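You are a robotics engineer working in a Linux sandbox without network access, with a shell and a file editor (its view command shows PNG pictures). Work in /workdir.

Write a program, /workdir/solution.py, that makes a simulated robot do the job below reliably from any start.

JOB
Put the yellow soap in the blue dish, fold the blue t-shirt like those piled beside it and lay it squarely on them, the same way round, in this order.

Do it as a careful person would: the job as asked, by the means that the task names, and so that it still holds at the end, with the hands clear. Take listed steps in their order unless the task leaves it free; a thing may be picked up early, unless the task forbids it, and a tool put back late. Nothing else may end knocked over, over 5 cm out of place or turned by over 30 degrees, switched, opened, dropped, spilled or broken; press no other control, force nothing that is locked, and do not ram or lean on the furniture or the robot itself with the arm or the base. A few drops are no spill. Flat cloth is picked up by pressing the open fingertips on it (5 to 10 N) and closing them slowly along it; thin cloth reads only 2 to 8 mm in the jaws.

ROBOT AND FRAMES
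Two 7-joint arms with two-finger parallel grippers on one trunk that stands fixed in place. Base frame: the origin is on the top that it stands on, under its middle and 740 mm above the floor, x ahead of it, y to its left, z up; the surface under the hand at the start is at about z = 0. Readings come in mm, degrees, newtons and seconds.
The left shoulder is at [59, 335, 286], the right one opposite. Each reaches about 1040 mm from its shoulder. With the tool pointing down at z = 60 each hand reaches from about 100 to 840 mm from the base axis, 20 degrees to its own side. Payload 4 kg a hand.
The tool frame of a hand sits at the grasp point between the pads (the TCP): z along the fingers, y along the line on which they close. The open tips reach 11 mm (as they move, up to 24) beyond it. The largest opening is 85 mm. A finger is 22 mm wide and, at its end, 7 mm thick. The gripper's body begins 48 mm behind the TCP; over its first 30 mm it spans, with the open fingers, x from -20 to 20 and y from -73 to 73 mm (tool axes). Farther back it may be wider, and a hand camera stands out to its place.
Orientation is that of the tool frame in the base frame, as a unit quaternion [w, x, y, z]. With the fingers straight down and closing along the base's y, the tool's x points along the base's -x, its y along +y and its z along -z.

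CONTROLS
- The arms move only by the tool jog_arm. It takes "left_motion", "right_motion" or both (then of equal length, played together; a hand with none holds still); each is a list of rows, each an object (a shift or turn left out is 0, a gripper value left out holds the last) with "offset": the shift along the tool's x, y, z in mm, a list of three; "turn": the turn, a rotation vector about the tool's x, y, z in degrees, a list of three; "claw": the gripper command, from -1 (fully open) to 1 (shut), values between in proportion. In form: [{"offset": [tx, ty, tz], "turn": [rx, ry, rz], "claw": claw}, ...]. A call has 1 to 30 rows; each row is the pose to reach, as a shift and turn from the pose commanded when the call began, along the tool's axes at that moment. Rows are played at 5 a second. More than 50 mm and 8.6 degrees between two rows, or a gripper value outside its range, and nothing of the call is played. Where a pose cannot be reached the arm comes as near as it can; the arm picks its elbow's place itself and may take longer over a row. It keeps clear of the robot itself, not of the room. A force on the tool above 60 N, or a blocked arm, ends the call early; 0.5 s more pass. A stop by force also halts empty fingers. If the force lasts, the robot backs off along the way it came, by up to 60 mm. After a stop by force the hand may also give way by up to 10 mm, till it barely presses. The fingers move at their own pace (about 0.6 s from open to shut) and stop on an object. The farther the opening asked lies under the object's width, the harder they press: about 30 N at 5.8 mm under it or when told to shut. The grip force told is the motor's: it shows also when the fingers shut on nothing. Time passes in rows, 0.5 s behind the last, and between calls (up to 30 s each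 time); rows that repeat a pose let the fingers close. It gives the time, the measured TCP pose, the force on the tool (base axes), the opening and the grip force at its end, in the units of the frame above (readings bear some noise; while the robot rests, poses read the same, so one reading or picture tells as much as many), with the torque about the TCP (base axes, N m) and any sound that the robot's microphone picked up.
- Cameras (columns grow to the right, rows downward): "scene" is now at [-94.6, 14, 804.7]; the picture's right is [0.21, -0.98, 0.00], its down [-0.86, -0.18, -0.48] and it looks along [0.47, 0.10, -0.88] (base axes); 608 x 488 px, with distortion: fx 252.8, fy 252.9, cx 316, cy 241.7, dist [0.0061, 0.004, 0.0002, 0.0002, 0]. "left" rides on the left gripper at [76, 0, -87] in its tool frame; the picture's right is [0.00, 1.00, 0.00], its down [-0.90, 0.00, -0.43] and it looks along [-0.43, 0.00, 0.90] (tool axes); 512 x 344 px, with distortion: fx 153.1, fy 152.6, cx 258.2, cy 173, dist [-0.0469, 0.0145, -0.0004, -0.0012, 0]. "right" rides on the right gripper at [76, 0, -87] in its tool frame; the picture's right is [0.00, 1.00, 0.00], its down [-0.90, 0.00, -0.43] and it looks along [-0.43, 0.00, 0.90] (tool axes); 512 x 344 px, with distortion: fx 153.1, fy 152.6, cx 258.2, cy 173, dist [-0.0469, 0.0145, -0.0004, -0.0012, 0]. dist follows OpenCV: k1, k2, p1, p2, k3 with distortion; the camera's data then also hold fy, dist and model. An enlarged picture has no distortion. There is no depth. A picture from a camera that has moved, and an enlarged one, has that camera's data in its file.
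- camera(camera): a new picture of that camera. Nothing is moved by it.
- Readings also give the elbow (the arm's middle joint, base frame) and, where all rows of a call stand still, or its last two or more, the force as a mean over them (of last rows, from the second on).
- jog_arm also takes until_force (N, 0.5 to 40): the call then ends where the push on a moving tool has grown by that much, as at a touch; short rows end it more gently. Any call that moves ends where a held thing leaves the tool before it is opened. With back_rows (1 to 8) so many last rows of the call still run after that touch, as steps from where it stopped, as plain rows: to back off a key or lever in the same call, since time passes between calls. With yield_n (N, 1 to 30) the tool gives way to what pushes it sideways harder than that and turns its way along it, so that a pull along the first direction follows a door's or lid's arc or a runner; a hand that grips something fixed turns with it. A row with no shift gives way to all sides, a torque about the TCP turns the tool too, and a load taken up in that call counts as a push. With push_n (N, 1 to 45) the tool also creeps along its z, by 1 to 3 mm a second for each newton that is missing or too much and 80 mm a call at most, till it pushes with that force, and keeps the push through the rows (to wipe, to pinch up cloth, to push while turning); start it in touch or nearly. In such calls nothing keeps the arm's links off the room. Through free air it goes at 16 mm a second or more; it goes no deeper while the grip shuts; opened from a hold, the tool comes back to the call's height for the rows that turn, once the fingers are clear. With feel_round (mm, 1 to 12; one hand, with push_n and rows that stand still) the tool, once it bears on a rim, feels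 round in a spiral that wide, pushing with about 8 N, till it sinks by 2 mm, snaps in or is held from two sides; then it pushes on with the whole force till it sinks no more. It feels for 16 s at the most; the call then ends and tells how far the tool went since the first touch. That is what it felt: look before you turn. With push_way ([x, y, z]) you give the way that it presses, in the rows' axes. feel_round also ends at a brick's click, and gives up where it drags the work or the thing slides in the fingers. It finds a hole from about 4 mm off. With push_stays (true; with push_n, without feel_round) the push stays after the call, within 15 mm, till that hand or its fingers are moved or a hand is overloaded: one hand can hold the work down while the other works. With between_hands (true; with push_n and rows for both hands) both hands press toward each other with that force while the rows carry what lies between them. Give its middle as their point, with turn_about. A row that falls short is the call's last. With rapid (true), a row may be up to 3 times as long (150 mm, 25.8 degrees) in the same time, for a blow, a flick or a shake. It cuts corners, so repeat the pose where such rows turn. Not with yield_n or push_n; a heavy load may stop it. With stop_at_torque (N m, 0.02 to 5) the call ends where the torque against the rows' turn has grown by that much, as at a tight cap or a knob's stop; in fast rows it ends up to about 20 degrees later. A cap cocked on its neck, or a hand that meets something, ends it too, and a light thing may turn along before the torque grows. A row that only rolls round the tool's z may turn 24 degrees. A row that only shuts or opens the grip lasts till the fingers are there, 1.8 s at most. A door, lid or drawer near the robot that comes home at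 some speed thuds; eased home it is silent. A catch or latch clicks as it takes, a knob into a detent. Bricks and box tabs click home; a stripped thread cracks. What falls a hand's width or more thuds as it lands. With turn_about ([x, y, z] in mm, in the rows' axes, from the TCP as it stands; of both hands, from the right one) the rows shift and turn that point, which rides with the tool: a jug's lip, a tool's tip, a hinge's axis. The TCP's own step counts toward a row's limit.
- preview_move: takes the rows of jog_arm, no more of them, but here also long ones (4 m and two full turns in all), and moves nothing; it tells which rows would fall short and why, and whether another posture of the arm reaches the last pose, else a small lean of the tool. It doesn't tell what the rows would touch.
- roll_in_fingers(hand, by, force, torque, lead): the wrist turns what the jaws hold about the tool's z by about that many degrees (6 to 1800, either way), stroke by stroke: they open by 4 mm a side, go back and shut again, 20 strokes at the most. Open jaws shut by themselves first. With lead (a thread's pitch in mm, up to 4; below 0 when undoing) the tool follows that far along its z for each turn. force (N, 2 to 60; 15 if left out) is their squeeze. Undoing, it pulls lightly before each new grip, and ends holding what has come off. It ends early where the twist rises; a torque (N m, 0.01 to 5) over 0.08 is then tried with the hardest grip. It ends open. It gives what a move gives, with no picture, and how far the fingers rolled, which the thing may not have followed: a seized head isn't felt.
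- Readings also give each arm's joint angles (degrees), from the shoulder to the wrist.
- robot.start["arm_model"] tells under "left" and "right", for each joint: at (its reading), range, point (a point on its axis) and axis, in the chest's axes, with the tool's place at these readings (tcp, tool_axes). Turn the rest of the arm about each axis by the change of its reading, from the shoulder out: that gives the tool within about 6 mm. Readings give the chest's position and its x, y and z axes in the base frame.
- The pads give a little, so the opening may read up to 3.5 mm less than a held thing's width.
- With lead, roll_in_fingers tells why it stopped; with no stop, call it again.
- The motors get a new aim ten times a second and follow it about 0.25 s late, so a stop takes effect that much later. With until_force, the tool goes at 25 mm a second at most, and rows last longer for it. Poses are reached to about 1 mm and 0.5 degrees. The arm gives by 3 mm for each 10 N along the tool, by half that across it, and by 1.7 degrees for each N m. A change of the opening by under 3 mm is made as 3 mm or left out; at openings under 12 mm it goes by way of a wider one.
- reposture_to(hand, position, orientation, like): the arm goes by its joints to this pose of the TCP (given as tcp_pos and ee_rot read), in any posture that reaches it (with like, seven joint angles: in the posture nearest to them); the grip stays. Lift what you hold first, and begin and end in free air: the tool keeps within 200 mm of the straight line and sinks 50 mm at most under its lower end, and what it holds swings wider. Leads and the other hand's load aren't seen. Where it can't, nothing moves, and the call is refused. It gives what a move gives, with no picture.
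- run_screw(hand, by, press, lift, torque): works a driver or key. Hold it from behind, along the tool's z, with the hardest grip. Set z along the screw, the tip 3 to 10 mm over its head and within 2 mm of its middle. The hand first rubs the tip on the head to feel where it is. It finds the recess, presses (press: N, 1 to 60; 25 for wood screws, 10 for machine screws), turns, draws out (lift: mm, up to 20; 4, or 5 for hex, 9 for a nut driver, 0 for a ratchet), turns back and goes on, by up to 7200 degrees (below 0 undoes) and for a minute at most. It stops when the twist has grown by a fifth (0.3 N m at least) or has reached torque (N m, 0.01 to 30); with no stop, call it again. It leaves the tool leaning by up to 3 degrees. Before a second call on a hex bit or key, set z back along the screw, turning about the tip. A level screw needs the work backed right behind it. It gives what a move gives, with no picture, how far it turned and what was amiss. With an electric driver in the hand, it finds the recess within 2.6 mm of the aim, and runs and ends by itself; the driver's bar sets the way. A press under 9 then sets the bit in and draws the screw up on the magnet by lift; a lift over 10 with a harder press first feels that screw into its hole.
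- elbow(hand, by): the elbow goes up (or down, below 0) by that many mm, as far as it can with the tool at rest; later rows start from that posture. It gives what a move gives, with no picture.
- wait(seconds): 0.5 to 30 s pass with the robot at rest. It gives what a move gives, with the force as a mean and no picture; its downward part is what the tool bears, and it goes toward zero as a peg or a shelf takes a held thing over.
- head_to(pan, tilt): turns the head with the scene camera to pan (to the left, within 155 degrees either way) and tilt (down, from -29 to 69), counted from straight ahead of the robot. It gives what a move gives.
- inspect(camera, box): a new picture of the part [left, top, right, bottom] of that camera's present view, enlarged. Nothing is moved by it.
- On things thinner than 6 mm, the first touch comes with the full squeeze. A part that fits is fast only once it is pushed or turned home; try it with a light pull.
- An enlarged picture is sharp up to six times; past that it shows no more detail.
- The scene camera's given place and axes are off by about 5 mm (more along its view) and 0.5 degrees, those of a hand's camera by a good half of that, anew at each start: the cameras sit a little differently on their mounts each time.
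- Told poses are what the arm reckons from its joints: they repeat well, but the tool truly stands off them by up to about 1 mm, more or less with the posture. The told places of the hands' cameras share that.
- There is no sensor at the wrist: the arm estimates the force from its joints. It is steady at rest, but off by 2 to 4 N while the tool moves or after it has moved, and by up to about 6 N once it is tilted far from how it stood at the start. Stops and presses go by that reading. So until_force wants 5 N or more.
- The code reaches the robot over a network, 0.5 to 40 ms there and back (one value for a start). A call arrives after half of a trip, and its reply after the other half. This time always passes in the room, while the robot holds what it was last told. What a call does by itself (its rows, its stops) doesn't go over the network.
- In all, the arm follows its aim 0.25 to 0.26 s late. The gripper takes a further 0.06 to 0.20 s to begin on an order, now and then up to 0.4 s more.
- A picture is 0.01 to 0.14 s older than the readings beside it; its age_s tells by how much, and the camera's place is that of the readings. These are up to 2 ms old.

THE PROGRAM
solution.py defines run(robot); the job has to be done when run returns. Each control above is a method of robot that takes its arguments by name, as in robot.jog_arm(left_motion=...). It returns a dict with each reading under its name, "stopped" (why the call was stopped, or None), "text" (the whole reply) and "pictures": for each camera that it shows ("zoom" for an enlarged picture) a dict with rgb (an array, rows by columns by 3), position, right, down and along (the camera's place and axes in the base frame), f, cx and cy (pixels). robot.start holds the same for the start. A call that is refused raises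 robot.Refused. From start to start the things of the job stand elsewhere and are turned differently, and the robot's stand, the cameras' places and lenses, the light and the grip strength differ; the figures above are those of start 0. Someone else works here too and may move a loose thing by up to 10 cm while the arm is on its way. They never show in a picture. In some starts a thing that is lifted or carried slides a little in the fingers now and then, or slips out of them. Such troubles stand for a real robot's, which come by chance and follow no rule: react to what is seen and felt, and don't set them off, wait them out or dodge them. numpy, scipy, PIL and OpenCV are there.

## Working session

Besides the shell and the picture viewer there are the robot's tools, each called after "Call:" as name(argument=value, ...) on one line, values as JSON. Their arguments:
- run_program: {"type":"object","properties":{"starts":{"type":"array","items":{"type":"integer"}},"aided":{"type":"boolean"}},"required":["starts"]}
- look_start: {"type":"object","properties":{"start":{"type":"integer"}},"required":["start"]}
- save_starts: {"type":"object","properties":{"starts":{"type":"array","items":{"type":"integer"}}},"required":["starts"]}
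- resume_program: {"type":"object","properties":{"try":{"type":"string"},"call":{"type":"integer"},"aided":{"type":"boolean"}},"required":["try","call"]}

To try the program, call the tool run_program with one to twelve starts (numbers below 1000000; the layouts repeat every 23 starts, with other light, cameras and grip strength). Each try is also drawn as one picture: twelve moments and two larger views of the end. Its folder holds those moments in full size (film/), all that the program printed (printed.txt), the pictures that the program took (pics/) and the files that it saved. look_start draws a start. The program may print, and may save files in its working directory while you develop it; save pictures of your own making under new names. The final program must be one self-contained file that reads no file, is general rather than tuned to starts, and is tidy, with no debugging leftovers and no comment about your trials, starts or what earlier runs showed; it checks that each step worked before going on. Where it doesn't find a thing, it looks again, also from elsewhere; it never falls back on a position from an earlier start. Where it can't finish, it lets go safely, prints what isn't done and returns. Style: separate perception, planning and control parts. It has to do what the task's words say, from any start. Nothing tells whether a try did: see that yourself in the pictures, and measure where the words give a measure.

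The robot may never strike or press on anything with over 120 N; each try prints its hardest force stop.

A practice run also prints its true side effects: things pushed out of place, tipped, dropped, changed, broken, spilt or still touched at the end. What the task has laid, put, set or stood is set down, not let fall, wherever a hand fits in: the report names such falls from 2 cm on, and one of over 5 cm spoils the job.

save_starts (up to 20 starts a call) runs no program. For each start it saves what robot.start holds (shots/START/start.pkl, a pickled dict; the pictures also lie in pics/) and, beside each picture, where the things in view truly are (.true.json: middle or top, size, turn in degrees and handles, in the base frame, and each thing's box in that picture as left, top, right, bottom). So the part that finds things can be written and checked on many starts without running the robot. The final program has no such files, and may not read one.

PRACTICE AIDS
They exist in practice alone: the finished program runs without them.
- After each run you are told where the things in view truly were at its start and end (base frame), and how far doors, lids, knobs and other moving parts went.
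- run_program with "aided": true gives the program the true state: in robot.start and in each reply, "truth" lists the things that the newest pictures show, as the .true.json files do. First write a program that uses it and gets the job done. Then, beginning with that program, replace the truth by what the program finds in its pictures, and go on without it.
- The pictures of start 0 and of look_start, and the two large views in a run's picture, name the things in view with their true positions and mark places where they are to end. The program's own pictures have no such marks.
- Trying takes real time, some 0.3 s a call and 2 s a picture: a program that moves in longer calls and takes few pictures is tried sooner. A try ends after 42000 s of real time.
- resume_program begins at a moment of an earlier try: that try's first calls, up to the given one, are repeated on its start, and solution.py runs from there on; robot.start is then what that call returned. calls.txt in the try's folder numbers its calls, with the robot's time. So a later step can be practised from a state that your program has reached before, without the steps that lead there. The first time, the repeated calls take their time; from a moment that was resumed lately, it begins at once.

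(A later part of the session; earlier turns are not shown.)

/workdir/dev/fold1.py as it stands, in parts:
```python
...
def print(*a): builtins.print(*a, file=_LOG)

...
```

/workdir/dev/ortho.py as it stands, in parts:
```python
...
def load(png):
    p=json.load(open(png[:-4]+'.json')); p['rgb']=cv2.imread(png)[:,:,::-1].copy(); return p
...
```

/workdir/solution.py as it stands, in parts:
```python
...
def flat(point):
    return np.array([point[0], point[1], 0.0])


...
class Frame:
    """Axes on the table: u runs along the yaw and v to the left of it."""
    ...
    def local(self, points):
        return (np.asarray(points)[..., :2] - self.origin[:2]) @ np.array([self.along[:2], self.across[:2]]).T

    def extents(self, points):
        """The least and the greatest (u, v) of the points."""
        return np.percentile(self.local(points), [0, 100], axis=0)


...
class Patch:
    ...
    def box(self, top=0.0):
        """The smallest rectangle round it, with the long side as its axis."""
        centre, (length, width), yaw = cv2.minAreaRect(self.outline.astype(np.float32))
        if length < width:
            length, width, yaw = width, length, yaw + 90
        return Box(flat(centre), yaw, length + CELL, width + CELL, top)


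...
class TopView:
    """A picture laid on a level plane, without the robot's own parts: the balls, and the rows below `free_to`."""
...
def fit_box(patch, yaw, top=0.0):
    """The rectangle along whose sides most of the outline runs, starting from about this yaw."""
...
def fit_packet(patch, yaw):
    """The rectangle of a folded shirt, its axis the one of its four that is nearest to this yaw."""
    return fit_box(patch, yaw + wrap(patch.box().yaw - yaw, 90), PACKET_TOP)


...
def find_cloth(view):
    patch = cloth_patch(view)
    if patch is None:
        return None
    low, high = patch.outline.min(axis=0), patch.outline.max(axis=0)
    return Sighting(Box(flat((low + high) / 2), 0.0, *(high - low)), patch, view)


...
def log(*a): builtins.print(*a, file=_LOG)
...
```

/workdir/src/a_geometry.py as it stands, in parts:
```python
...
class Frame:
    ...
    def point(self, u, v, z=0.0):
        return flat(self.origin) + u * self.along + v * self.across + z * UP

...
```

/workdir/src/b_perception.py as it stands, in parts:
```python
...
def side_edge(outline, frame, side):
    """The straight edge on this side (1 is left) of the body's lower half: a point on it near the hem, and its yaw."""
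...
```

```bash
cd /workdir; cut -c1-330 runs/026_start73/log.txt; ls runs/026_start73 runs/026_start73/pics; python dev/cl.py 026 3 520 170 1,2,3 73; python - <<'E'
import cv2, numpy as np, glob
a=cv2.imread('/workdir/dev/m.png'); ims=[cv2.resize(cv2.imread(f),(780,524)) for f in sorted(glob.glob('/workdir/runs/026_start73/v_*.png'),key=lambda f:f[-5]+f[-6])]
cv2.imwrite('/workdir/dev/m.png',np.vstack([a]+[np.hstack(ims[i:i+2]) for i in range(0,len(ims),2)]))
E
```

```text
SEEN blue t-shirt [230, 538] [0, 272, 250] truth {'centre': [234, 535, 55], 'corners': [[114, 436, 36], [319, 424, 62], [355, 617, 77], [144, 661, 53]], 'top_z': 79, 'own_corners': [[104, 466, 44], [141, 610, 49], [184, 507, 61], [189, 564, 56]], 'lies_open': 0, 'neck': [116, 562, 43]}
BULGE before [241, 225] [2, -1] -1 {1: [-71, 5], -1: [-89, 15]}
2 rep t=339.1 real=2969 L[201, 504, 298] F[-2, -2, 0] w=85.1 g=0.1 E4 
3 jog t=343.0 real=2981 L[146, 396, 136] F[-2, -1, 2] w=0.0 g=16.0 E306 
4 jog t=344.8 real=2988 L[147, 396, 52] F[-1, -3, 1] w=0.0 g=16.3 E387 
MOVE None
6 jog t=347.1 real=3034 L[152, 426, 63] F[-1, -2, 1] w=0.0 g=16.1 E373 
MOVE None
8 jog t=348.9 real=3064 L[147, 395, 136] F[-2, -2, 0] w=0.0 g=16.0 E304 
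MOVE None
9 jog t=353.7 real=3079 L[203, 502, 300] F[-2, -3, 0] w=85.1 g=0.1 E2 
10 rep t=360.4 real=3112 L[202, 503, 300] F[-1, 1, -2] w=85.1 g=0.0 E168 
SEEN blue t-shirt [228, 539] [0, 270, 250] truth {'centre': [234, 535, 55], 'corners': [[114, 437, 40], [319, 424, 62], [355, 617, 77], [144, 661, 53]], 'top_z': 80, 'own_corners': [[104, 468, 44], [141, 610, 49], [184, 507, 61], [189, 564, 56]], 'lies_open': 0, 'neck': [116, 563, 43]}
BULGE after0 [241, 225] [1, 0] -1 {1: [-73, 5], -1: [-92, 14]}
12 rep t=368.0 real=3142 L[202, 503, 300] F[-2, -2, -1] w=85.1 g=0.0 E2 
13 jog t=371.9 real=3154 L[144, 398, 135] F[-2, -2, 2] w=0.0 g=14.6 E307 
14 jog t=373.7 real=3160 L[145, 397, 52] F[-2, -1, 2] w=0.0 g=14.5 E387 
MOVE None
16 jog t=376.1 real=3195 L[150, 426, 64] F[-1, 0, 2] w=0.0 g=14.7 E373 
MOVE None
18 jog t=377.8 real=3224 L[145, 397, 136] F[-3, -2, 2] w=0.0 g=15.0 E304 
MOVE None
19 jog t=382.4 real=3242 L[203, 502, 300] F[-1, -2, 1] w=84.7 g=0.0 E3 
20 rep t=390.1 real=3270 L[202, 502, 300] F[-2, -1, 1] w=84.7 g=0.0 E171 
SEEN blue t-shirt [229, 539] [0, 272, 250] truth {'centre': [234, 535, 55], 'corners': [[114, 438, 40], [319, 424, 62], [355, 617, 77], [144, 661, 54]], 'top_z': 80, 'own_corners': [[104, 469, 44], [141, 610, 49], [184, 507, 61], [189, 564, 56]], 'lies_open': 0, 'neck': [116, 563, 43]}
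BULGE after1 [241, 225] [1, 0] -1 {1: [-71, 5], -1: [-89, 15]}
runs/026_start73:
calls.txt
cloth1.pkl
cloth2.pkl
cloth3.pkl
film
film.png
log.txt
pics
printed.txt
solution.py
v_a0.png
v_a1.png
v_b0.png
v_b1.png

runs/026_start73/pics:
156_left.json
156_left.png
157_left.json
157_left.png
161_left.json
161_left.png
163_left.json
163_left.png
168_left.json
168_left.png
173_left.json
173_left.png
175_left.json
175_left.png
179_left.json
179_left.png
```

View /workdir/dev/m.png

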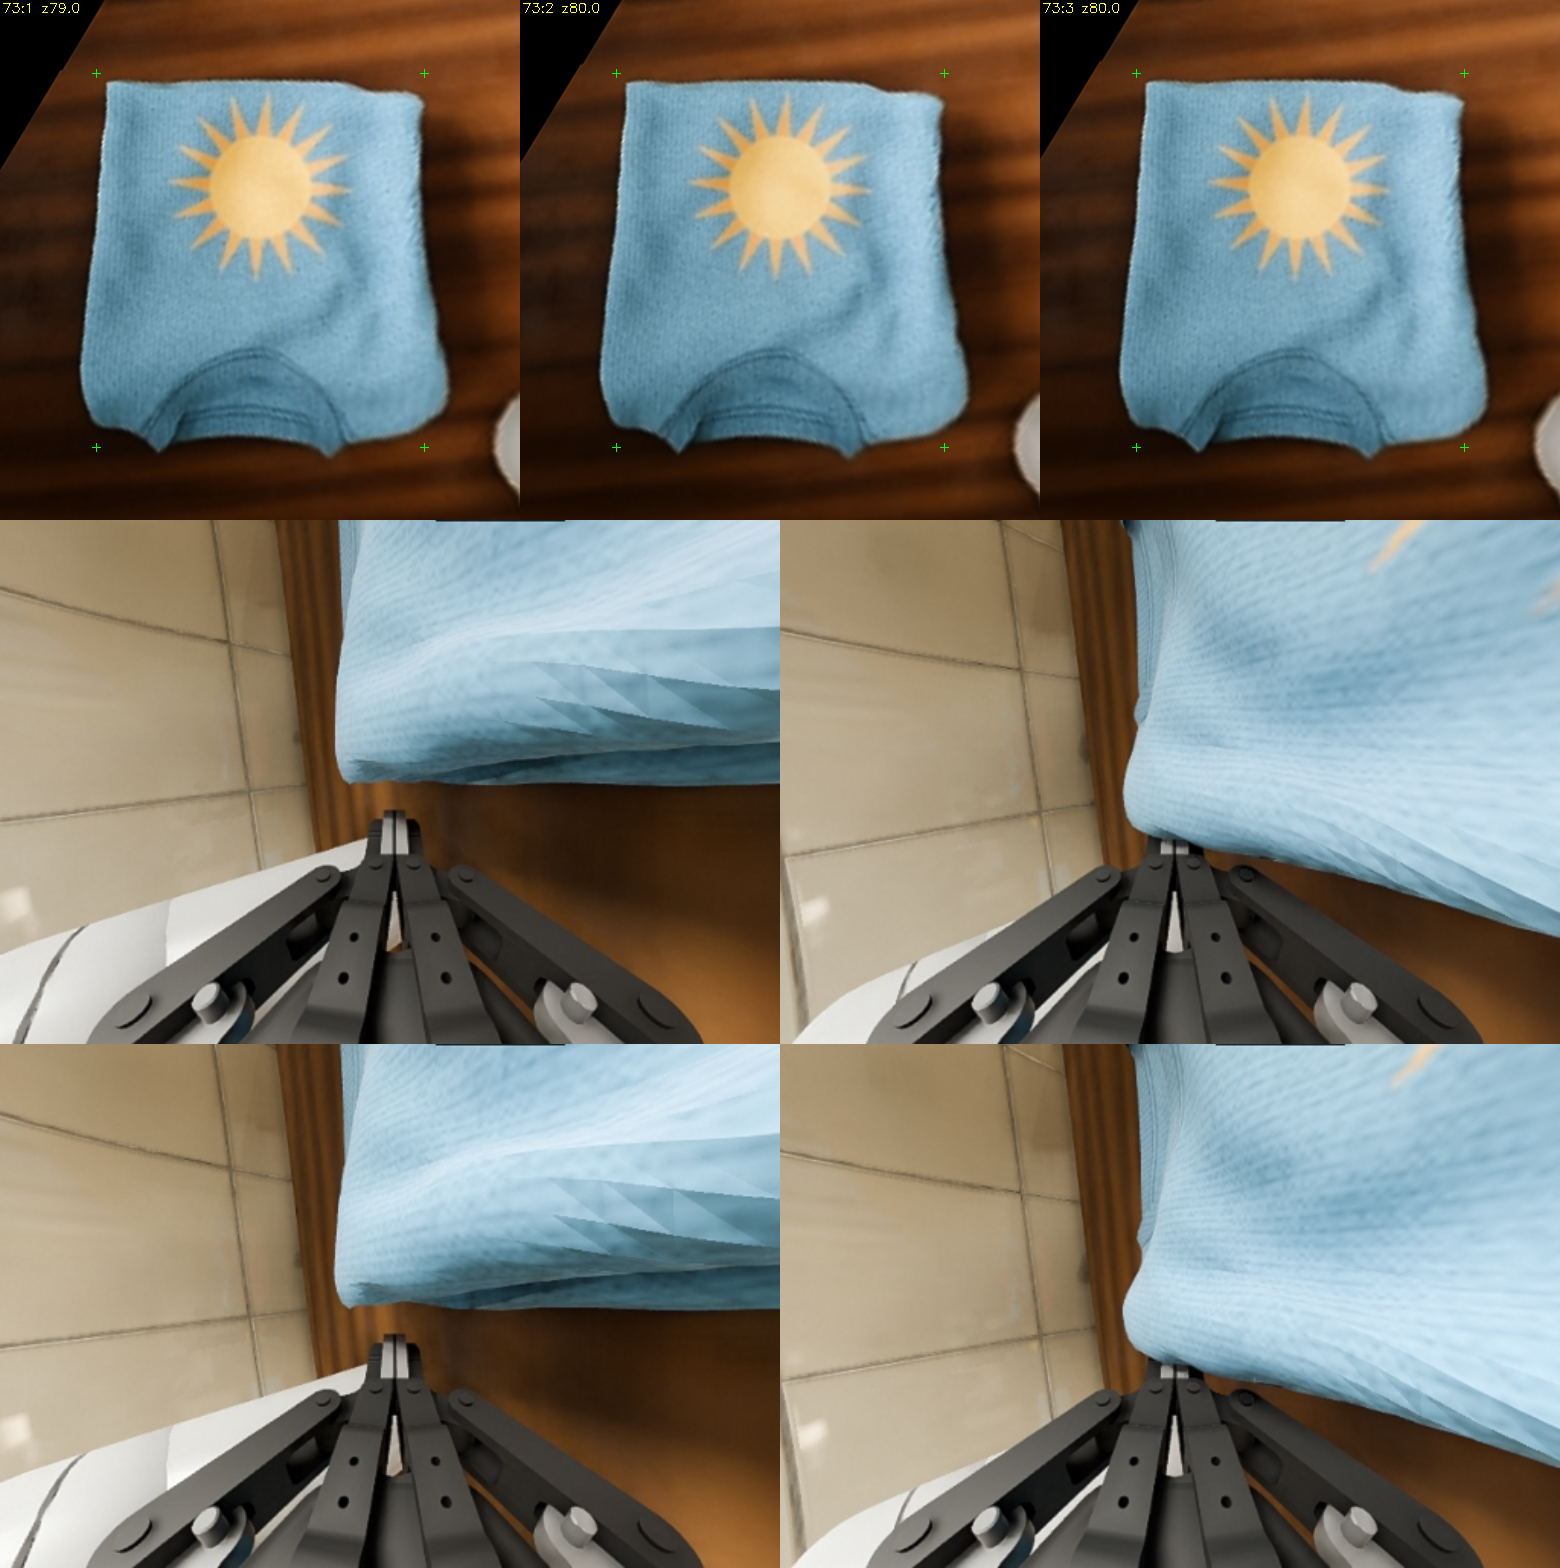

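```bash
cd /workdir; cp dev/solution_024.py solution.py
cat > dev/prof.py <<'E'
"""prof.py RUNS: width profile on the table and on the pile"""
import sys, glob, pickle, re
sys.path.insert(0,'/workdir/dev')
from cl import *
r=lambda x: np.round(x).astype(int).tolist()
def sides(box,o,u,du=18):
    L=box.local(o); m=np.abs(L[:,0]-u)<du
    if m.sum()<4: return np.array([np.nan,np.nan])
    v=L[m,1]; return np.array([np.percentile(v[v<0],20),np.percentile(v[v>0],80)])
def rows(run):
    for d in sorted(glob.glob(f'/workdir/runs/{run}_start*'),key=lambda d:int(d.split('start')[-1])):
        fs=sorted(glob.glob(d+'/cloth*.pkl'),key=lambda f:int(f.split('cloth')[-1][:-4]))
        if len(fs)<6: continue
        S,H,A,B=(pickle.load(open(f,'rb')) for f in (fs[-4],fs[-3],fs[-2],fs[-1]))
        pi=B['truth']['folded red t-shirt']; P=Frame(flat(pi['centre']),pi['yaw']-90)
        try:
            st,a,b=(find_cloth(TopView(X['picture'],X['balls'],X['height'])) for X in (S,A,B))
            ps=fit_box(st.patch,0); pa=fit_packet(a.patch,0); pb=fit_packet(b.patch,P.yaw)
        except Exception as e: print(d,e); continue
        ts,ta,tb=(X['truth']['blue t-shirt'] for X in (S,A,B))
        o=pb.local(b.patch.outline); body=o[o[:,0]>-pb.length/2]; log=open(d+'/log.txt').read()
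        g=re.findall(r'w=([\d.]+) g=([\d.]+).* w=([\d.]+) g=([\d.]+).*push_n',log)
        yield dict(s=int(d.split('start')[-1]),run=run,yaw=P.yaw,pa=pa,pb=pb,P=P,grip=np.array(g[-1],float),
            ws=np.array([sides(ps,st.patch.outline,u) for u in (-190,0,200)]),
            wa=np.array([sides(pa,a.patch.outline,u) for u in (-85,0,70)]),wb=np.array([sides(pb,b.patch.outline,u) for u in (85,0,-70)]),
            oa=pa.local(np.array(ta['own_corners'])),na=pa.local(np.array(ta['neck'])),ob=pb.local(np.array(tb['own_corners'])),nb=pb.local(np.array(tb['neck'])),np_=P.local(np.array(tb['neck'])),
            stick=np.array([-body[:,1].min()-pb.width/2, body[:,1].max()-pb.width/2]),top=tb['top_z'],off=P.local(pb.origin),
            ext=P.extents(b.patch.outline),fill=b.patch.area/np.prod([b.patch.box().length,b.patch.box().width]),tag=(re.findall(r'VARIANT (.*)',log) or [''])[0])
W=lambda w: w[:,1]-w[:,0]
def show(q):
    print(q['run'],'%3d'%q['s'],'yaw%4d'%q['yaw'],'strip',r(W(q['ws'])),'table',r(W(q['wa'])),'slv',r(q['oa'][2:,1]),'| pile',r(W(q['wb'])),'R',r(-q['wb'][2,0]+q['wb'][0,0]),'L',r(q['wb'][2,1]-q['wb'][0,1]),'slv',r(q['ob'][2:,1]),'hem',r(q['ob'][:2,1]),'st',r(q['stick']),'n',r([q['nb'][1],q['np_'][1]]),'off',r(q['off']),'len',r(q['pb'].length),'fill %.2f'%q['fill'],'z',round(q['top']),'g',r(q['grip'][1]),q['tag'])
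if __name__=='__main__':
  for run in sys.argv[1:]:
    R=list(rows(run))
    for q in R: show(q)
    print(' mean strip',r(np.mean([W(q['ws']) for q in R],0)),'table',r(np.mean([W(q['wa']) for q in R],0)),'pile',r(np.mean([W(q['wb']) for q in R],0)),r(np.std([W(q['wb']) for q in R],0)))
E
python dev/prof.py 016 017 019 021 022 023 2>&1 | sed 's/, /,/g'
```

```text
/workdir/dev/prof.py:5: RuntimeWarning: invalid value encountered in cast
  r=lambda x: np.round(x).astype(int).tolist()
016   0 yaw   5 strip [213,212,209] table [211,212,205] slv [-37,46] | pile [213,222,232] R 6 L 13 slv [-27,28] hem [-61,75] st [4,7] n [-9,-3] off [3,3] len 250 fill 0.89 z 76 g 15 
016   1 yaw   8 strip [213,210,205] table [208,209,205] slv [-44,54] | pile [210,221,237] R 12 L 15 slv [-44,41] hem [-68,59] st [8,8] n [-4,-1] off [9,5] len 244 fill 0.87 z 80 g 37 
016   2 yaw -14 strip [209,208,203] table [206,210,211] slv [-44,55] | pile [212,229,239] R 15 L 11 slv [-31,35] hem [-54,66] st [7,5] n [-1,-7] off [0,-4] len 246 fill 0.89 z 76 g 14 
016   3 yaw -22 strip [208,208,208] table [216,217,218] slv [-51,50] | pile [209,225,237] R 10 L 17 slv [-35,35] hem [-88,84] st [5,10] n [-1,0] off [-2,1] len 246 fill 0.87 z 74 g 35 
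016   4 yaw  -8 strip [213,212,210] table [217,216,217] slv [-41,46] | pile [214,234,233] R 17 L 3 slv [-28,25] hem [-67,61] st [6,7] n [-17,-19] off [6,0] len 247 fill 0.88 z 76 g 12 
016   5 yaw  32 strip [209,209,208] table [209,215,204] slv [-9,63] | pile [216,235,247] R 13 L 18 slv [-11,47] hem [-70,88] st [6,8] n [-21,-55] off [18,-16] len 243 fill 0.85 z 78 g 19 
016   6 yaw -15 strip [203,208,213] table [211,209,207] slv [-29,54] | pile [216,232,244] R 14 L 15 slv [-14,28] hem [-86,81] st [9,6] n [0,2] off [4,2] len 244 fill 0.88 z 77 g 13 
016   8 yaw  14 strip [203,202,203] table [209,208,208] slv [-37,53] | pile [213,222,228] R 7 L 8 slv [-41,35] hem [-79,48] st [3,6] n [-12,-17] off [7,-2] len 252 fill 0.89 z 75 g 17 
016   9 yaw  -4 strip [213,207,207] table [214,214,213] slv [-57,43] | pile [212,234,243] R 8 L 23 slv [-37,27] hem [-79,90] st [4,11] n [-8,-15] off [2,-2] len 251 fill 0.86 z 74 g 12 
016  10 yaw   1 strip [215,211,211] table [213,214,210] slv [-44,54] | pile [224,242,262] R 20 L 19 slv [-34,20] hem [-119,64] st [14,7] n [8,27] off [7,14] len 255 fill 0.86 z 75 g 31 
016  11 yaw   5 strip [214,212,210] table [210,218,221] slv [-55,36] | pile [212,222,231] R 6 L 13 slv [-34,26] hem [-73,72] st [3,7] n [-9,-2] off [10,1] len 245 fill 0.89 z 74 g 27 
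 mean strip [210,209,208] table [211,213,211] pile [214,229,239] [4,7,9]
017   4 yaw  -8 strip [215,212,212] table [222,223,227] slv [-50,51] | pile [222,232,239] R 9 L 8 slv [-12,13] hem [-72,72] st [5,5] n [-8,-2] off [11,3] len 242 fill 0.88 z 80 g 26 
017   5 yaw  32 strip [202,208,209] table [210,205,200] slv [-48,53] | pile [216,225,225] R 2 L 7 slv [-37,33] hem [-99,71] st [6,3] n [-5,-4] off [7,0] len 248 fill 0.89 z 84 g 16 
017   7 yaw  -7 strip [218,214,213] table [218,215,211] slv [-53,33] | pile [218,230,240] R 14 L 8 slv [-43,13] hem [-95,59] st [9,3] n [12,23] off [7,6] len 251 fill 0.88 z 80 g 25 
017  10 yaw   1 strip [211,214,215] table [208,210,211] slv [-31,33] | pile [222,260,240] R 10 L 8 slv [-18,1] hem [-133,65] st [20,5] n [-1,20] off [7,11] len 258 fill 0.86 z 81 g 16 
017  12 yaw -23 strip [210,207,209] table [215,214,212] slv [-55,35] | pile [221,237,240] R 12 L 7 slv [-30,18] hem [-61,93] st [7,11] n [4,8] off [-3,-3] len 252 fill 0.86 z 79 g 12 
017  13 yaw -30 strip [211,210,207] table [215,220,216] slv [-39,61] | pile [212,233,245] R 28 L 4 slv [-33,27] hem [-120,59] st [14,2] n [15,22] off [0,-5] len 235 fill 0.86 z 73 g 23 
017  15 yaw -20 strip [192,197,201] table [201,201,197] slv [-63,42] | pile [198,210,218] R 12 L 9 slv [-50,34] hem [-76,57] st [7,4] n [9,10] off [2,-7] len 234 fill 0.88 z 83 g 15 
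017  16 yaw  -6 strip [214,207,209] table [211,211,209] slv [-43,63] | pile [211,224,231] R 6 L 14 slv [-24,51] hem [-60,66] st [4,8] n [13,-6] off [0,-17] len 243 fill 0.88 z 81 g 19 
017  17 yaw  23 strip [196,199,200] table [198,195,195] slv [-50,61] | pile [197,217,224] R 8 L 19 slv [-52,48] hem [-64,67] st [4,8] n [-14,-12] off [14,7] len 245 fill 0.86 z 80 g 20 
017  18 yaw  11 strip [209,211,211] table [210,206,199] slv [-58,43] | pile [216,227,232] R 11 L 5 slv [-29,11] hem [-98,71] st [5,2] n [8,10] off [3,-2] len 241 fill 0.91 z 80 g 16 
 mean strip [208,208,209] table [211,210,208] pile [213,230,233] [9,13,8]
019   0 yaw   5 strip [195,195,188] table [202,202,195] slv [-36,73] | pile [207,202,206] R -4 L 2 slv [-39,60] hem [-34,37] st [7,2] n [-11,-6] off [3,3] len 250 fill 0.88 z 82 g 13 
019   1 yaw   8 strip [193,198,189] table [196,197,190] slv [-57,62] | pile [197,207,211] R 5 L 9 slv [-43,49] hem [-57,35] st [4,4] n [-8,3] off [10,9] len 240 fill 0.88 z 84 g 19 
019   2 yaw -14 strip [198,200,195] table [201,199,192] slv [-48,64] | pile [201,214,222] R 10 L 11 slv [-40,57] hem [-54,70] st [5,6] n [-2,-14] off [4,-7] len 241 fill 0.89 z 84 g 12 
019   3 yaw -22 strip [197,202,196] table [202,203,197] slv [-37,62] | pile [198,209,202] R 3 L 2 slv [-25,61] hem [-47,47] st [2,11] n [-21,-35] off [0,-8] len 242 fill 0.87 z 82 g 17 
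019   6 yaw -15 strip [198,201,198] table [201,197,190] slv [-57,53] | pile [206,214,218] R 8 L 4 slv [-53,37] hem [-50,47] st [4,3] n [3,10] off [14,3] len 247 fill 0.90 z 85 g 27 
019   8 yaw  14 strip [197,198,196] table [206,206,206] slv [-46,50] | pile [207,220,218] R 7 L 4 slv [-38,38] hem [-68,41] st [2,7] n [-18,-20] off [10,-2] len 253 fill 0.88 z 80 g 10 
019   9 yaw  -4 strip [200,202,200] table [205,208,197] slv [-29,52] | pile [206,215,216] R 7 L 3 slv [-29,36] hem [-76,33] st [4,3] n [1,10] off [6,2] len 251 fill 0.90 z 82 g 22 
019  10 yaw   1 strip [205,208,200] table [212,207,203] slv [-20,55] | pile [216,229,242] R 16 L 11 slv [-16,13] hem [-98,50] st [8,5] n [-5,9] off [8,9] len 256 fill 0.88 z 83 g 15 
019  11 yaw   5 strip [202,205,198] table [208,207,206] slv [-57,55] | pile [209,219,208] R 2 L -3 slv [-39,35] hem [-46,56] st [4,13] n [-6,-11] off [11,-3] len 252 fill 0.87 z 86 g 24 
019  13 yaw -30 strip [195,199,191] table [198,196,190] slv [-30,62] | pile [194,213,217] R 12 L 10 slv [-32,46] hem [-73,60] st [5,4] n [2,11] off [1,-4] len 244 fill 0.90 z 83 g 35 
019  14 yaw  15 strip [199,202,201] table [201,200,197] slv [-55,72] | pile [197,209,216] R 12 L 7 slv [-49,31] hem [-71,37] st [6,3] n [-7,5] off [7,4] len 244 fill 0.89 z 83 g 17 
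019  19 yaw  15 strip [208,207,198] table [209,206,207] slv [-33,56] | pile [205,213,209] R 0 L 5 slv [-22,48] hem [-43,67] st [4,13] n [-12,-28] off [8,-9] len 252 fill 0.87 z 83 g 12 
 mean strip [199,201,196] table [204,202,198] pile [204,214,215] [6,7,10]
021   0 yaw   5 strip [-9223372036854775808,206,-9223372036854775808] table [227,223,208] slv [-17,23] | pile [204,221,227] R 6 L 17 slv [-17,23] hem [-62,82] st [4,7] n [-8,-5] off [3,3] len 246 fill 0.88 z 89 g 12 
021   2 yaw -14 strip [-9223372036854775808,206,-9223372036854775808] table [227,237,209] slv [-24,42] | pile [203,236,238] R 23 L 11 slv [-25,42] hem [-84,63] st [12,4] n [3,11] off [2,-1] len 239 fill 0.85 z 82 g 14 
021   5 yaw  32 strip [-9223372036854775808,201,-9223372036854775808] table [221,212,197] slv [-20,51] | pile [201,211,224] R 7 L 16 slv [-21,50] hem [-71,63] st [9,7] n [-9,-14] off [10,-2] len 237 fill 0.85 z 80 g 20 
021   6 yaw -15 strip [-9223372036854775808,206,-9223372036854775808] table [217,212,204] slv [-44,34] | pile [204,211,218] R 9 L 5 slv [-45,34] hem [-63,58] st [5,3] n [3,12] off [10,3] len 239 fill 0.90 z 76 g 28 
021   8 yaw  14 strip [-9223372036854775808,198,-9223372036854775808] table [191,200,197] slv [-60,39] | pile [201,200,202] R 1 L 1 slv [-62,39] hem [-63,28] st [6,1] n [6,18] off [11,6] len 241 fill 0.89 z 84 g 22 
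021  10 yaw   1 strip [-9223372036854775808,213,-9223372036854775808] table [240,230,214] slv [-34,10] | pile [215,231,244] R 11 L 17 slv [-34,10] hem [-80,45] st [7,8] n [2,12] off [12,8] len 246 fill 0.86 z 77 g 33 
021  11 yaw   5 strip [-9223372036854775808,207,-9223372036854775808] table [202,205,204] slv [-45,30] | pile [204,205,205] R -4 L 5 slv [-45,29] hem [-60,53] st [7,3] n [1,1] off [11,0] len 241 fill 0.89 z 85 g 25 
021  13 yaw -30 strip [208,207,206] table [209,212,213] slv [-49,55] | pile [206,219,228] R 12 L 10 slv [-40,29] hem [-66,67] st [6,5] n [9,8] off [0,-5] len 239 fill 0.88 z 77 g 15 
021  14 yaw  15 strip [-9223372036854775808,208,-9223372036854775808] table [217,213,199] slv [-41,40] | pile [194,214,220] R 10 L 16 slv [-39,40] hem [-63,57] st [6,6] n [3,4] off [13,2] len 234 fill 0.86 z 85 g 19 
021  16 yaw  -6 strip [-9223372036854775808,203,-9223372036854775808] table [225,222,206] slv [-23,35] | pile [204,220,231] R 12 L 16 slv [-25,34] hem [-78,77] st [8,7] n [13,2] off [3,-14] len 246 fill 0.88 z 84 g 19 
021  17 yaw  23 strip [-9223372036854775808,209,-9223372036854775808] table [218,216,202] slv [-23,19] | pile [201,216,220] R 13 L 7 slv [-23,18] hem [-60,54] st [7,2] n [-14,-14] off [7,4] len 238 fill 0.88 z 84 g 14 
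021  19 yaw  15 strip [-9223372036854775808,209,-9223372036854775808] table [215,214,200] slv [-34,42] | pile [199,211,219] R 8 L 12 slv [-34,43] hem [-77,47] st [7,8] n [-4,-8] off [4,-5] len 245 fill 0.86 z 81 g 13 
 mean strip [-9223372036854775808,206,-9223372036854775808] table [218,216,204] pile [203,216,223] [5,10,11]
022   0 yaw   5 strip [194,196,194] table [202,200,190] slv [-47,51] | pile [206,206,208] R -1 L 2 slv [-46,31] hem [-42,55] st [3,2] n [-4,10] off [2,6] len 244 fill 0.90 z 85 g 15 
022   2 yaw -14 strip [203,204,195] table [205,203,197] slv [-46,57] | pile [200,211,222] R 14 L 8 slv [-42,58] hem [-58,52] st [10,3] n [-1,5] off [5,1] len 237 fill 0.88 z 77 g 28 
022   5 yaw  32 strip [195,199,195] table [200,200,194] slv [-33,64] | pile [201,212,218] R 0 L 18 slv [-36,55] hem [-61,51] st [4,7] n [-8,-23] off [11,-5] len 239 fill 0.88 z 82 g 19 
022   7 yaw  -7 strip [208,206,204] table [206,202,202] slv [-59,61] | pile [205,206,213] R 6 L 2 slv [-54,43] hem [-63,47] st [8,3] n [-2,2] off [8,2] len 241 fill 0.89 z 82 g 21 
022   8 yaw  14 strip [179,186,183] table [190,187,178] slv [-64,76] | pile [188,193,189] R -3 L 4 slv [-64,61] hem [-62,40] st [6,4] n [-6,7] off [12,9] len 245 fill 0.91 z 86 g 20 
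022  10 yaw   1 strip [204,206,199] table [207,205,199] slv [-48,50] | pile [214,226,232] R 4 L 13 slv [-34,21] hem [-70,73] st [3,11] n [-12,-1] off [9,10] len 251 fill 0.88 z 88 g 16 
022  11 yaw   5 strip [206,207,201] table [208,204,198] slv [-54,47] | pile [207,214,222] R 6 L 8 slv [-37,19] hem [-49,49] st [7,3] n [-8,-11] off [4,0] len 239 fill 0.90 z 79 g 11 
022  12 yaw -23 strip [209,205,204] table [208,205,197] slv [-59,45] | pile [212,230,241] R 18 L 11 slv [-41,32] hem [-99,51] st [9,6] n [15,15] off [3,-5] len 246 fill 0.86 z 81 g 16 
022  13 yaw -30 strip [202,200,196] table [199,200,197] slv [-56,52] | pile [204,220,224] R 16 L 4 slv [-44,29] hem [-76,45] st [12,2] n [9,9] off [1,-10] len 235 fill 0.87 z 81 g 18 
022  14 yaw  15 strip [206,201,196] table [200,203,198] slv [-45,59] | pile [195,208,217] R 6 L 16 slv [-39,34] hem [-56,57] st [4,7] n [-4,-3] off [7,3] len 237 fill 0.89 z 81 g 23 
022  16 yaw  -6 strip [211,208,200] table [208,205,200] slv [-48,48] | pile [214,227,237] R 10 L 14 slv [-10,22] hem [-56,73] st [6,6] n [-1,-18] off [2,-16] len 243 fill 0.89 z 84 g 20 
022  17 yaw  23 strip [195,194,195] table [193,188,184] slv [-65,71] | pile [191,201,205] R 7 L 7 slv [-63,57] hem [-70,55] st [3,2] n [-9,-8] off [4,7] len 242 fill 0.91 z 82 g 19 
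 mean strip [201,201,197] table [202,200,194] pile [203,213,219] [8,11,14]
023  24 yaw   8 strip [203,208,204] table [202,205,196] slv [-44,52] | pile [208,215,222] R 6 L 9 slv [-39,48] hem [-50,52] st [7,4] n [-5,2] off [13,2] len 238 fill 0.88 z 81 g 20 
023  26 yaw -22 strip [203,204,201] table [200,199,196] slv [-46,60] | pile [202,212,219] R 14 L 3 slv [-41,52] hem [-79,69] st [7,5] n [14,14] off [4,-5] len 237 fill 0.87 z 80 g 21 
023  27 yaw  -8 strip [213,205,196] table [208,206,202] slv [-48,54] | pile [209,220,230] R 14 L 8 slv [-45,42] hem [-66,38] st [9,5] n [2,10] off [3,3] len 241 fill 0.88 z 80 g 20 
023  28 yaw  32 strip [201,203,202] table [202,198,191] slv [-58,54] | pile [207,225,232] R 11 L 14 slv [-48,27] hem [-90,49] st [6,5] n [9,21] off [7,6] len 250 fill 0.86 z 85 g 14 
023  29 yaw -15 strip [208,207,199] table [208,207,199] slv [-51,57] | pile [207,214,218] R 5 L 7 slv [-21,27] hem [-59,61] st [6,6] n [-7,-21] off [6,-5] len 240 fill 0.89 z 83 g 17 
023  31 yaw  14 strip [212,215,212] table [211,204,197] slv [-46,50] | pile [213,223,234] R 14 L 7 slv [-24,30] hem [-58,66] st [9,3] n [-2,-8] off [4,-2] len 247 fill 0.89 z 78 g 18 
023  32 yaw  -4 strip [205,202,202] table [198,201,198] slv [-40,55] | pile [202,219,217] R 4 L 11 slv [-34,40] hem [-63,76] st [4,10] n [-1,-4] off [7,0] len 248 fill 0.88 z 85 g 17 
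023  33 yaw   1 strip [203,203,200] table [201,202,196] slv [-49,59] | pile [198,212,209] R 5 L 6 slv [-41,37] hem [-52,75] st [2,12] n [-12,-15] off [3,0] len 241 fill 0.88 z 84 g 17 
023  38 yaw -20 strip [190,198,199] table [202,197,193] slv [-49,65] | pile [200,207,212] R 5 L 7 slv [-48,61] hem [-44,65] st [3,5] n [0,1] off [2,-3] len 239 fill 0.90 z 81 g 17 
023  39 yaw  -6 strip [205,203,203] table [205,204,201] slv [-35,61] | pile [204,217,227] R 9 L 13 slv [-23,29] hem [-50,75] st [7,9] n [-2,-2] off [0,0] len 238 fill 0.86 z 82 g 20 
023  41 yaw  11 strip [194,198,203] table [201,198,196] slv [-36,73] | pile [201,204,214] R 4 L 9 slv [-36,66] hem [-53,55] st [3,7] n [-5,-13] off [3,-3] len 242 fill 0.89 z 91 g 12 
023  42 yaw  15 strip [206,207,204] table [207,205,196] slv [-45,42] | pile [217,215,220] R 0 L 3 slv [-43,31] hem [-75,58] st [2,2] n [1,7] off [3,6] len 251 fill 0.91 z 83 g 14 
 mean strip [204,204,202] table [204,202,197] pile [206,215,221] [5,6,8]
```

```bash
cd /workdir; cat > dev/wvar.py <<'E'
import sys, glob, pickle, re
sys.path.insert(0,'/workdir/dev')
from prof import *
X=[]
for run in sys.argv[1:]:
  for q in rows(run):
    d=f"/workdir/runs/{run}_start{q['s']}"; log=open(d+'/log.txt').read()
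    pw=[int(x) for x in re.findall(r'SEEN pile \[.*?\] \[-?\d+, \d+, (\d+)\]',log)]
    D=[pickle.load(open(f'{d}/cloth{k}.pkl','rb')) for k in (1,2,3)]; w=[]; e=[]
    for x in D:
        o=find_cloth(TopView(x['picture'],x['balls'],x['height'])).patch.outline
        L,R=(side_edge(o,Frame(np.zeros(3),3),s) for s in (1,-1)); L,R=(Frame(E.point(-236,0),E.yaw) for E in (L,R))
        w.append(R.local(L.origin)[1]); t=x['truth']['blue t-shirt']; n=np.array(t['neck'])
        e.append([-L.local(n)[1],R.local(n)[1],L.yaw-R.yaw])
    T=[np.array(x['truth']['blue t-shirt']['own_corners']) for x in D]
    print(run,q['s'],'pile',pw,'w',r(w),'flaps',r(-np.diff(w)),'neck to L,R, skew',*[r(x) for x in e],'strip',r(W(q['ws'])),'end',r(W(q['wb'])))
    X.append([pw[0],*w,*W(q['ws']),*W(q['wa']),*W(q['wb']),abs(q['oa'][2,1])+abs(q['oa'][3,1])])
X=np.array(X); N='pw w0 w1 w2 sS sM sH aF aM aC bF bM bC slv'.split()
print('    ',*['%5s'%n for n in N]); print('mean',*['%5.0f'%x for x in X.mean(0)]); print('sd  ',*['%5.1f'%x for x in X.std(0)])
for n,row in zip(N,np.corrcoef(X.T)): print('%4s'%n,*['%5.2f'%x for x in row])
E
python dev/wvar.py 022 023 | sed 's/, /,/g'
```

```text
022 0 pile [211,210] w [365,285,197] flaps [80,88] neck to L,R,skew [183,181,0] [186,101,-1] [93,107,-1] strip [194,196,194] end [206,206,208]
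022 2 pile [209,209] w [365,292,203] flaps [73,89] neck to L,R,skew [181,184,0] [181,121,-2] [91,122,-2] strip [203,204,195] end [200,211,222]
022 5 pile [212,211] w [363,281,198] flaps [82,83] neck to L,R,skew [182,182,0] [181,109,-2] [84,118,-1] strip [195,199,195] end [201,212,218]
022 7 pile [208,208] w [370,291,207] flaps [80,84] neck to L,R,skew [185,186,0] [106,187,0] [106,103,0] strip [208,206,204] end [205,206,213]
022 8 pile [213,212] w [366,279,188] flaps [87,91] neck to L,R,skew [188,177,0] [191,89,0] [102,91,-1] strip [179,186,183] end [188,193,189]
022 10 pile [211,210] w [365,289,209] flaps [75,81] neck to L,R,skew [183,181,0] [183,114,-2] [105,114,-2] strip [204,206,199] end [214,226,232]
022 11 pile [211,211] w [366,285,207] flaps [81,78] neck to L,R,skew [185,181,0] [186,104,-1] [107,106,-1] strip [206,207,201] end [207,214,222]
022 12 pile [212,212] w [368,282,205] flaps [86,77] neck to L,R,skew [193,175,0] [193,95,-2] [111,94,0] strip [209,205,204] end [212,230,241]
022 13 pile [207,206] w [365,287,201] flaps [79,85] neck to L,R,skew [185,179,0] [188,105,-1] [101,105,-1] strip [202,200,196] end [204,220,224]
022 14 pile [208,209] w [367,288,202] flaps [79,86] neck to L,R,skew [183,184,0] [183,110,-1] [95,113,-1] strip [206,201,196] end [195,208,217]
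022 16 pile [214,214] w [365,288,209] flaps [77,79] neck to L,R,skew [183,182,0] [183,115,-2] [103,116,-2] strip [211,208,200] end [214,227,237]
022 17 pile [212,212] w [366,277,195] flaps [89,82] neck to L,R,skew [188,178,0] [189,88,0] [89,102,1] strip [195,194,195] end [191,201,205]
023 24 pile [210,211] w [365,290,207] flaps [75,83] neck to L,R,skew [181,184,0] [181,112,-1] [97,114,-1] strip [203,208,204] end [208,215,222]
023 26 pile [209,209] w [365,286,205] flaps [79,81] neck to L,R,skew [184,181,0] [183,101,0] [103,104,-1] strip [203,204,201] end [202,212,219]
023 27 pile [215,214] w [366,291,204] flaps [76,87] neck to L,R,skew [185,181,0] [189,110,-2] [101,113,-2] strip [213,205,196] end [209,220,230]
023 28 pile [211,211] w [363,281,205] flaps [82,76] neck to L,R,skew [186,177,0] [188,95,-1] [108,100,-1] strip [201,203,202] end [207,225,232]
023 29 pile [209,209] w [364,285,209] flaps [79,75] neck to L,R,skew [184,179,0] [184,105,-1] [107,115,-3] strip [208,207,199] end [207,214,218]
023 31 pile [215,216] w [369,297,216] flaps [72,81] neck to L,R,skew [182,188,0] [184,119,-1] [102,118,-1] strip [212,215,212] end [213,223,234]
023 32 pile [211,211] w [366,288,202] flaps [78,86] neck to L,R,skew [183,182,0] [184,106,0] [91,109,0] strip [205,202,202] end [202,219,217]
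023 33 pile [212,212] w [367,288,204] flaps [79,84] neck to L,R,skew [183,184,0] [185,108,-1] [98,109,-1] strip [203,203,200] end [198,212,209]
023 38 pile [211,211] w [365,287,199] flaps [78,88] neck to L,R,skew [185,180,0] [184,104,0] [94,104,0] strip [190,198,199] end [200,207,212]
023 39 pile [213,212] w [366,289,203] flaps [77,86] neck to L,R,skew [186,181,0] [186,107,-1] [89,113,0] strip [205,203,203] end [204,217,227]
023 41 pile [210,210] w [366,284,198] flaps [82,86] neck to L,R,skew [187,180,0] [187,95,0] [84,107,2] strip [194,198,203] end [201,204,214]
023 42 pile [213,213] w [365,285,209] flaps [80,77] neck to L,R,skew [184,181,0] [186,111,-2] [103,109,-1] strip [206,207,204] end [217,215,220]
        pw    w0    w1    w2    sS    sM    sH    aF    aM    aC    bF    bM    bC   slv
mean   211   366   286   203   202   203   199   203   201   196   204   214   220   105
sd     2.1   1.6   4.4   5.7   7.6   5.6   5.3   4.9   4.9   5.3   7.1   8.8  11.2  12.3
  pw  1.00  0.05  0.04  0.10  0.08  0.10  0.10  0.21  0.00 -0.15  0.27  0.24  0.20 -0.14
  w0  0.05  1.00  0.48  0.25  0.37  0.28  0.41  0.23  0.11  0.29  0.00 -0.03  0.03  0.11
  w1  0.04  0.48  1.00  0.65  0.60  0.68  0.51  0.59  0.64  0.68  0.42  0.35  0.41 -0.55
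  w2  0.10  0.25  0.65  1.00  0.87  0.99  0.80  0.86  0.82  0.74  0.80  0.72  0.75 -0.64
  sS  0.08  0.37  0.60  0.87  1.00  0.90  0.68  0.78  0.82  0.83  0.67  0.72  0.76 -0.59
  sM  0.10  0.28  0.68  0.99  0.90  1.00  0.82  0.86  0.85  0.78  0.78  0.73  0.77 -0.68
  sH  0.10  0.41  0.51  0.80  0.68  0.82  1.00  0.66  0.57  0.63  0.64  0.57  0.62 -0.54
  aF  0.21  0.23  0.59  0.86  0.78  0.86  0.66  1.00  0.87  0.76  0.86  0.66  0.75 -0.67
  aM  0.00  0.11  0.64  0.82  0.82  0.85  0.57  0.87  1.00  0.89  0.76  0.68  0.71 -0.82
  aC -0.15  0.29  0.68  0.74  0.83  0.78  0.63  0.76  0.89  1.00  0.60  0.59  0.66 -0.68
  bF  0.27  0.00  0.42  0.80  0.67  0.78  0.64  0.86  0.76  0.60  1.00  0.78  0.78 -0.73
  bM  0.24 -0.03  0.35  0.72  0.72  0.73  0.57  0.66  0.68  0.59  0.78  1.00  0.94 -0.64
  bC  0.20  0.03  0.41  0.75  0.76  0.77  0.62  0.75  0.71  0.66  0.78  0.94  1.00 -0.64
 slv -0.14  0.11 -0.55 -0.64 -0.59 -0.68 -0.54 -0.67 -0.82 -0.68 -0.73 -0.64 -0.64  1.00
```

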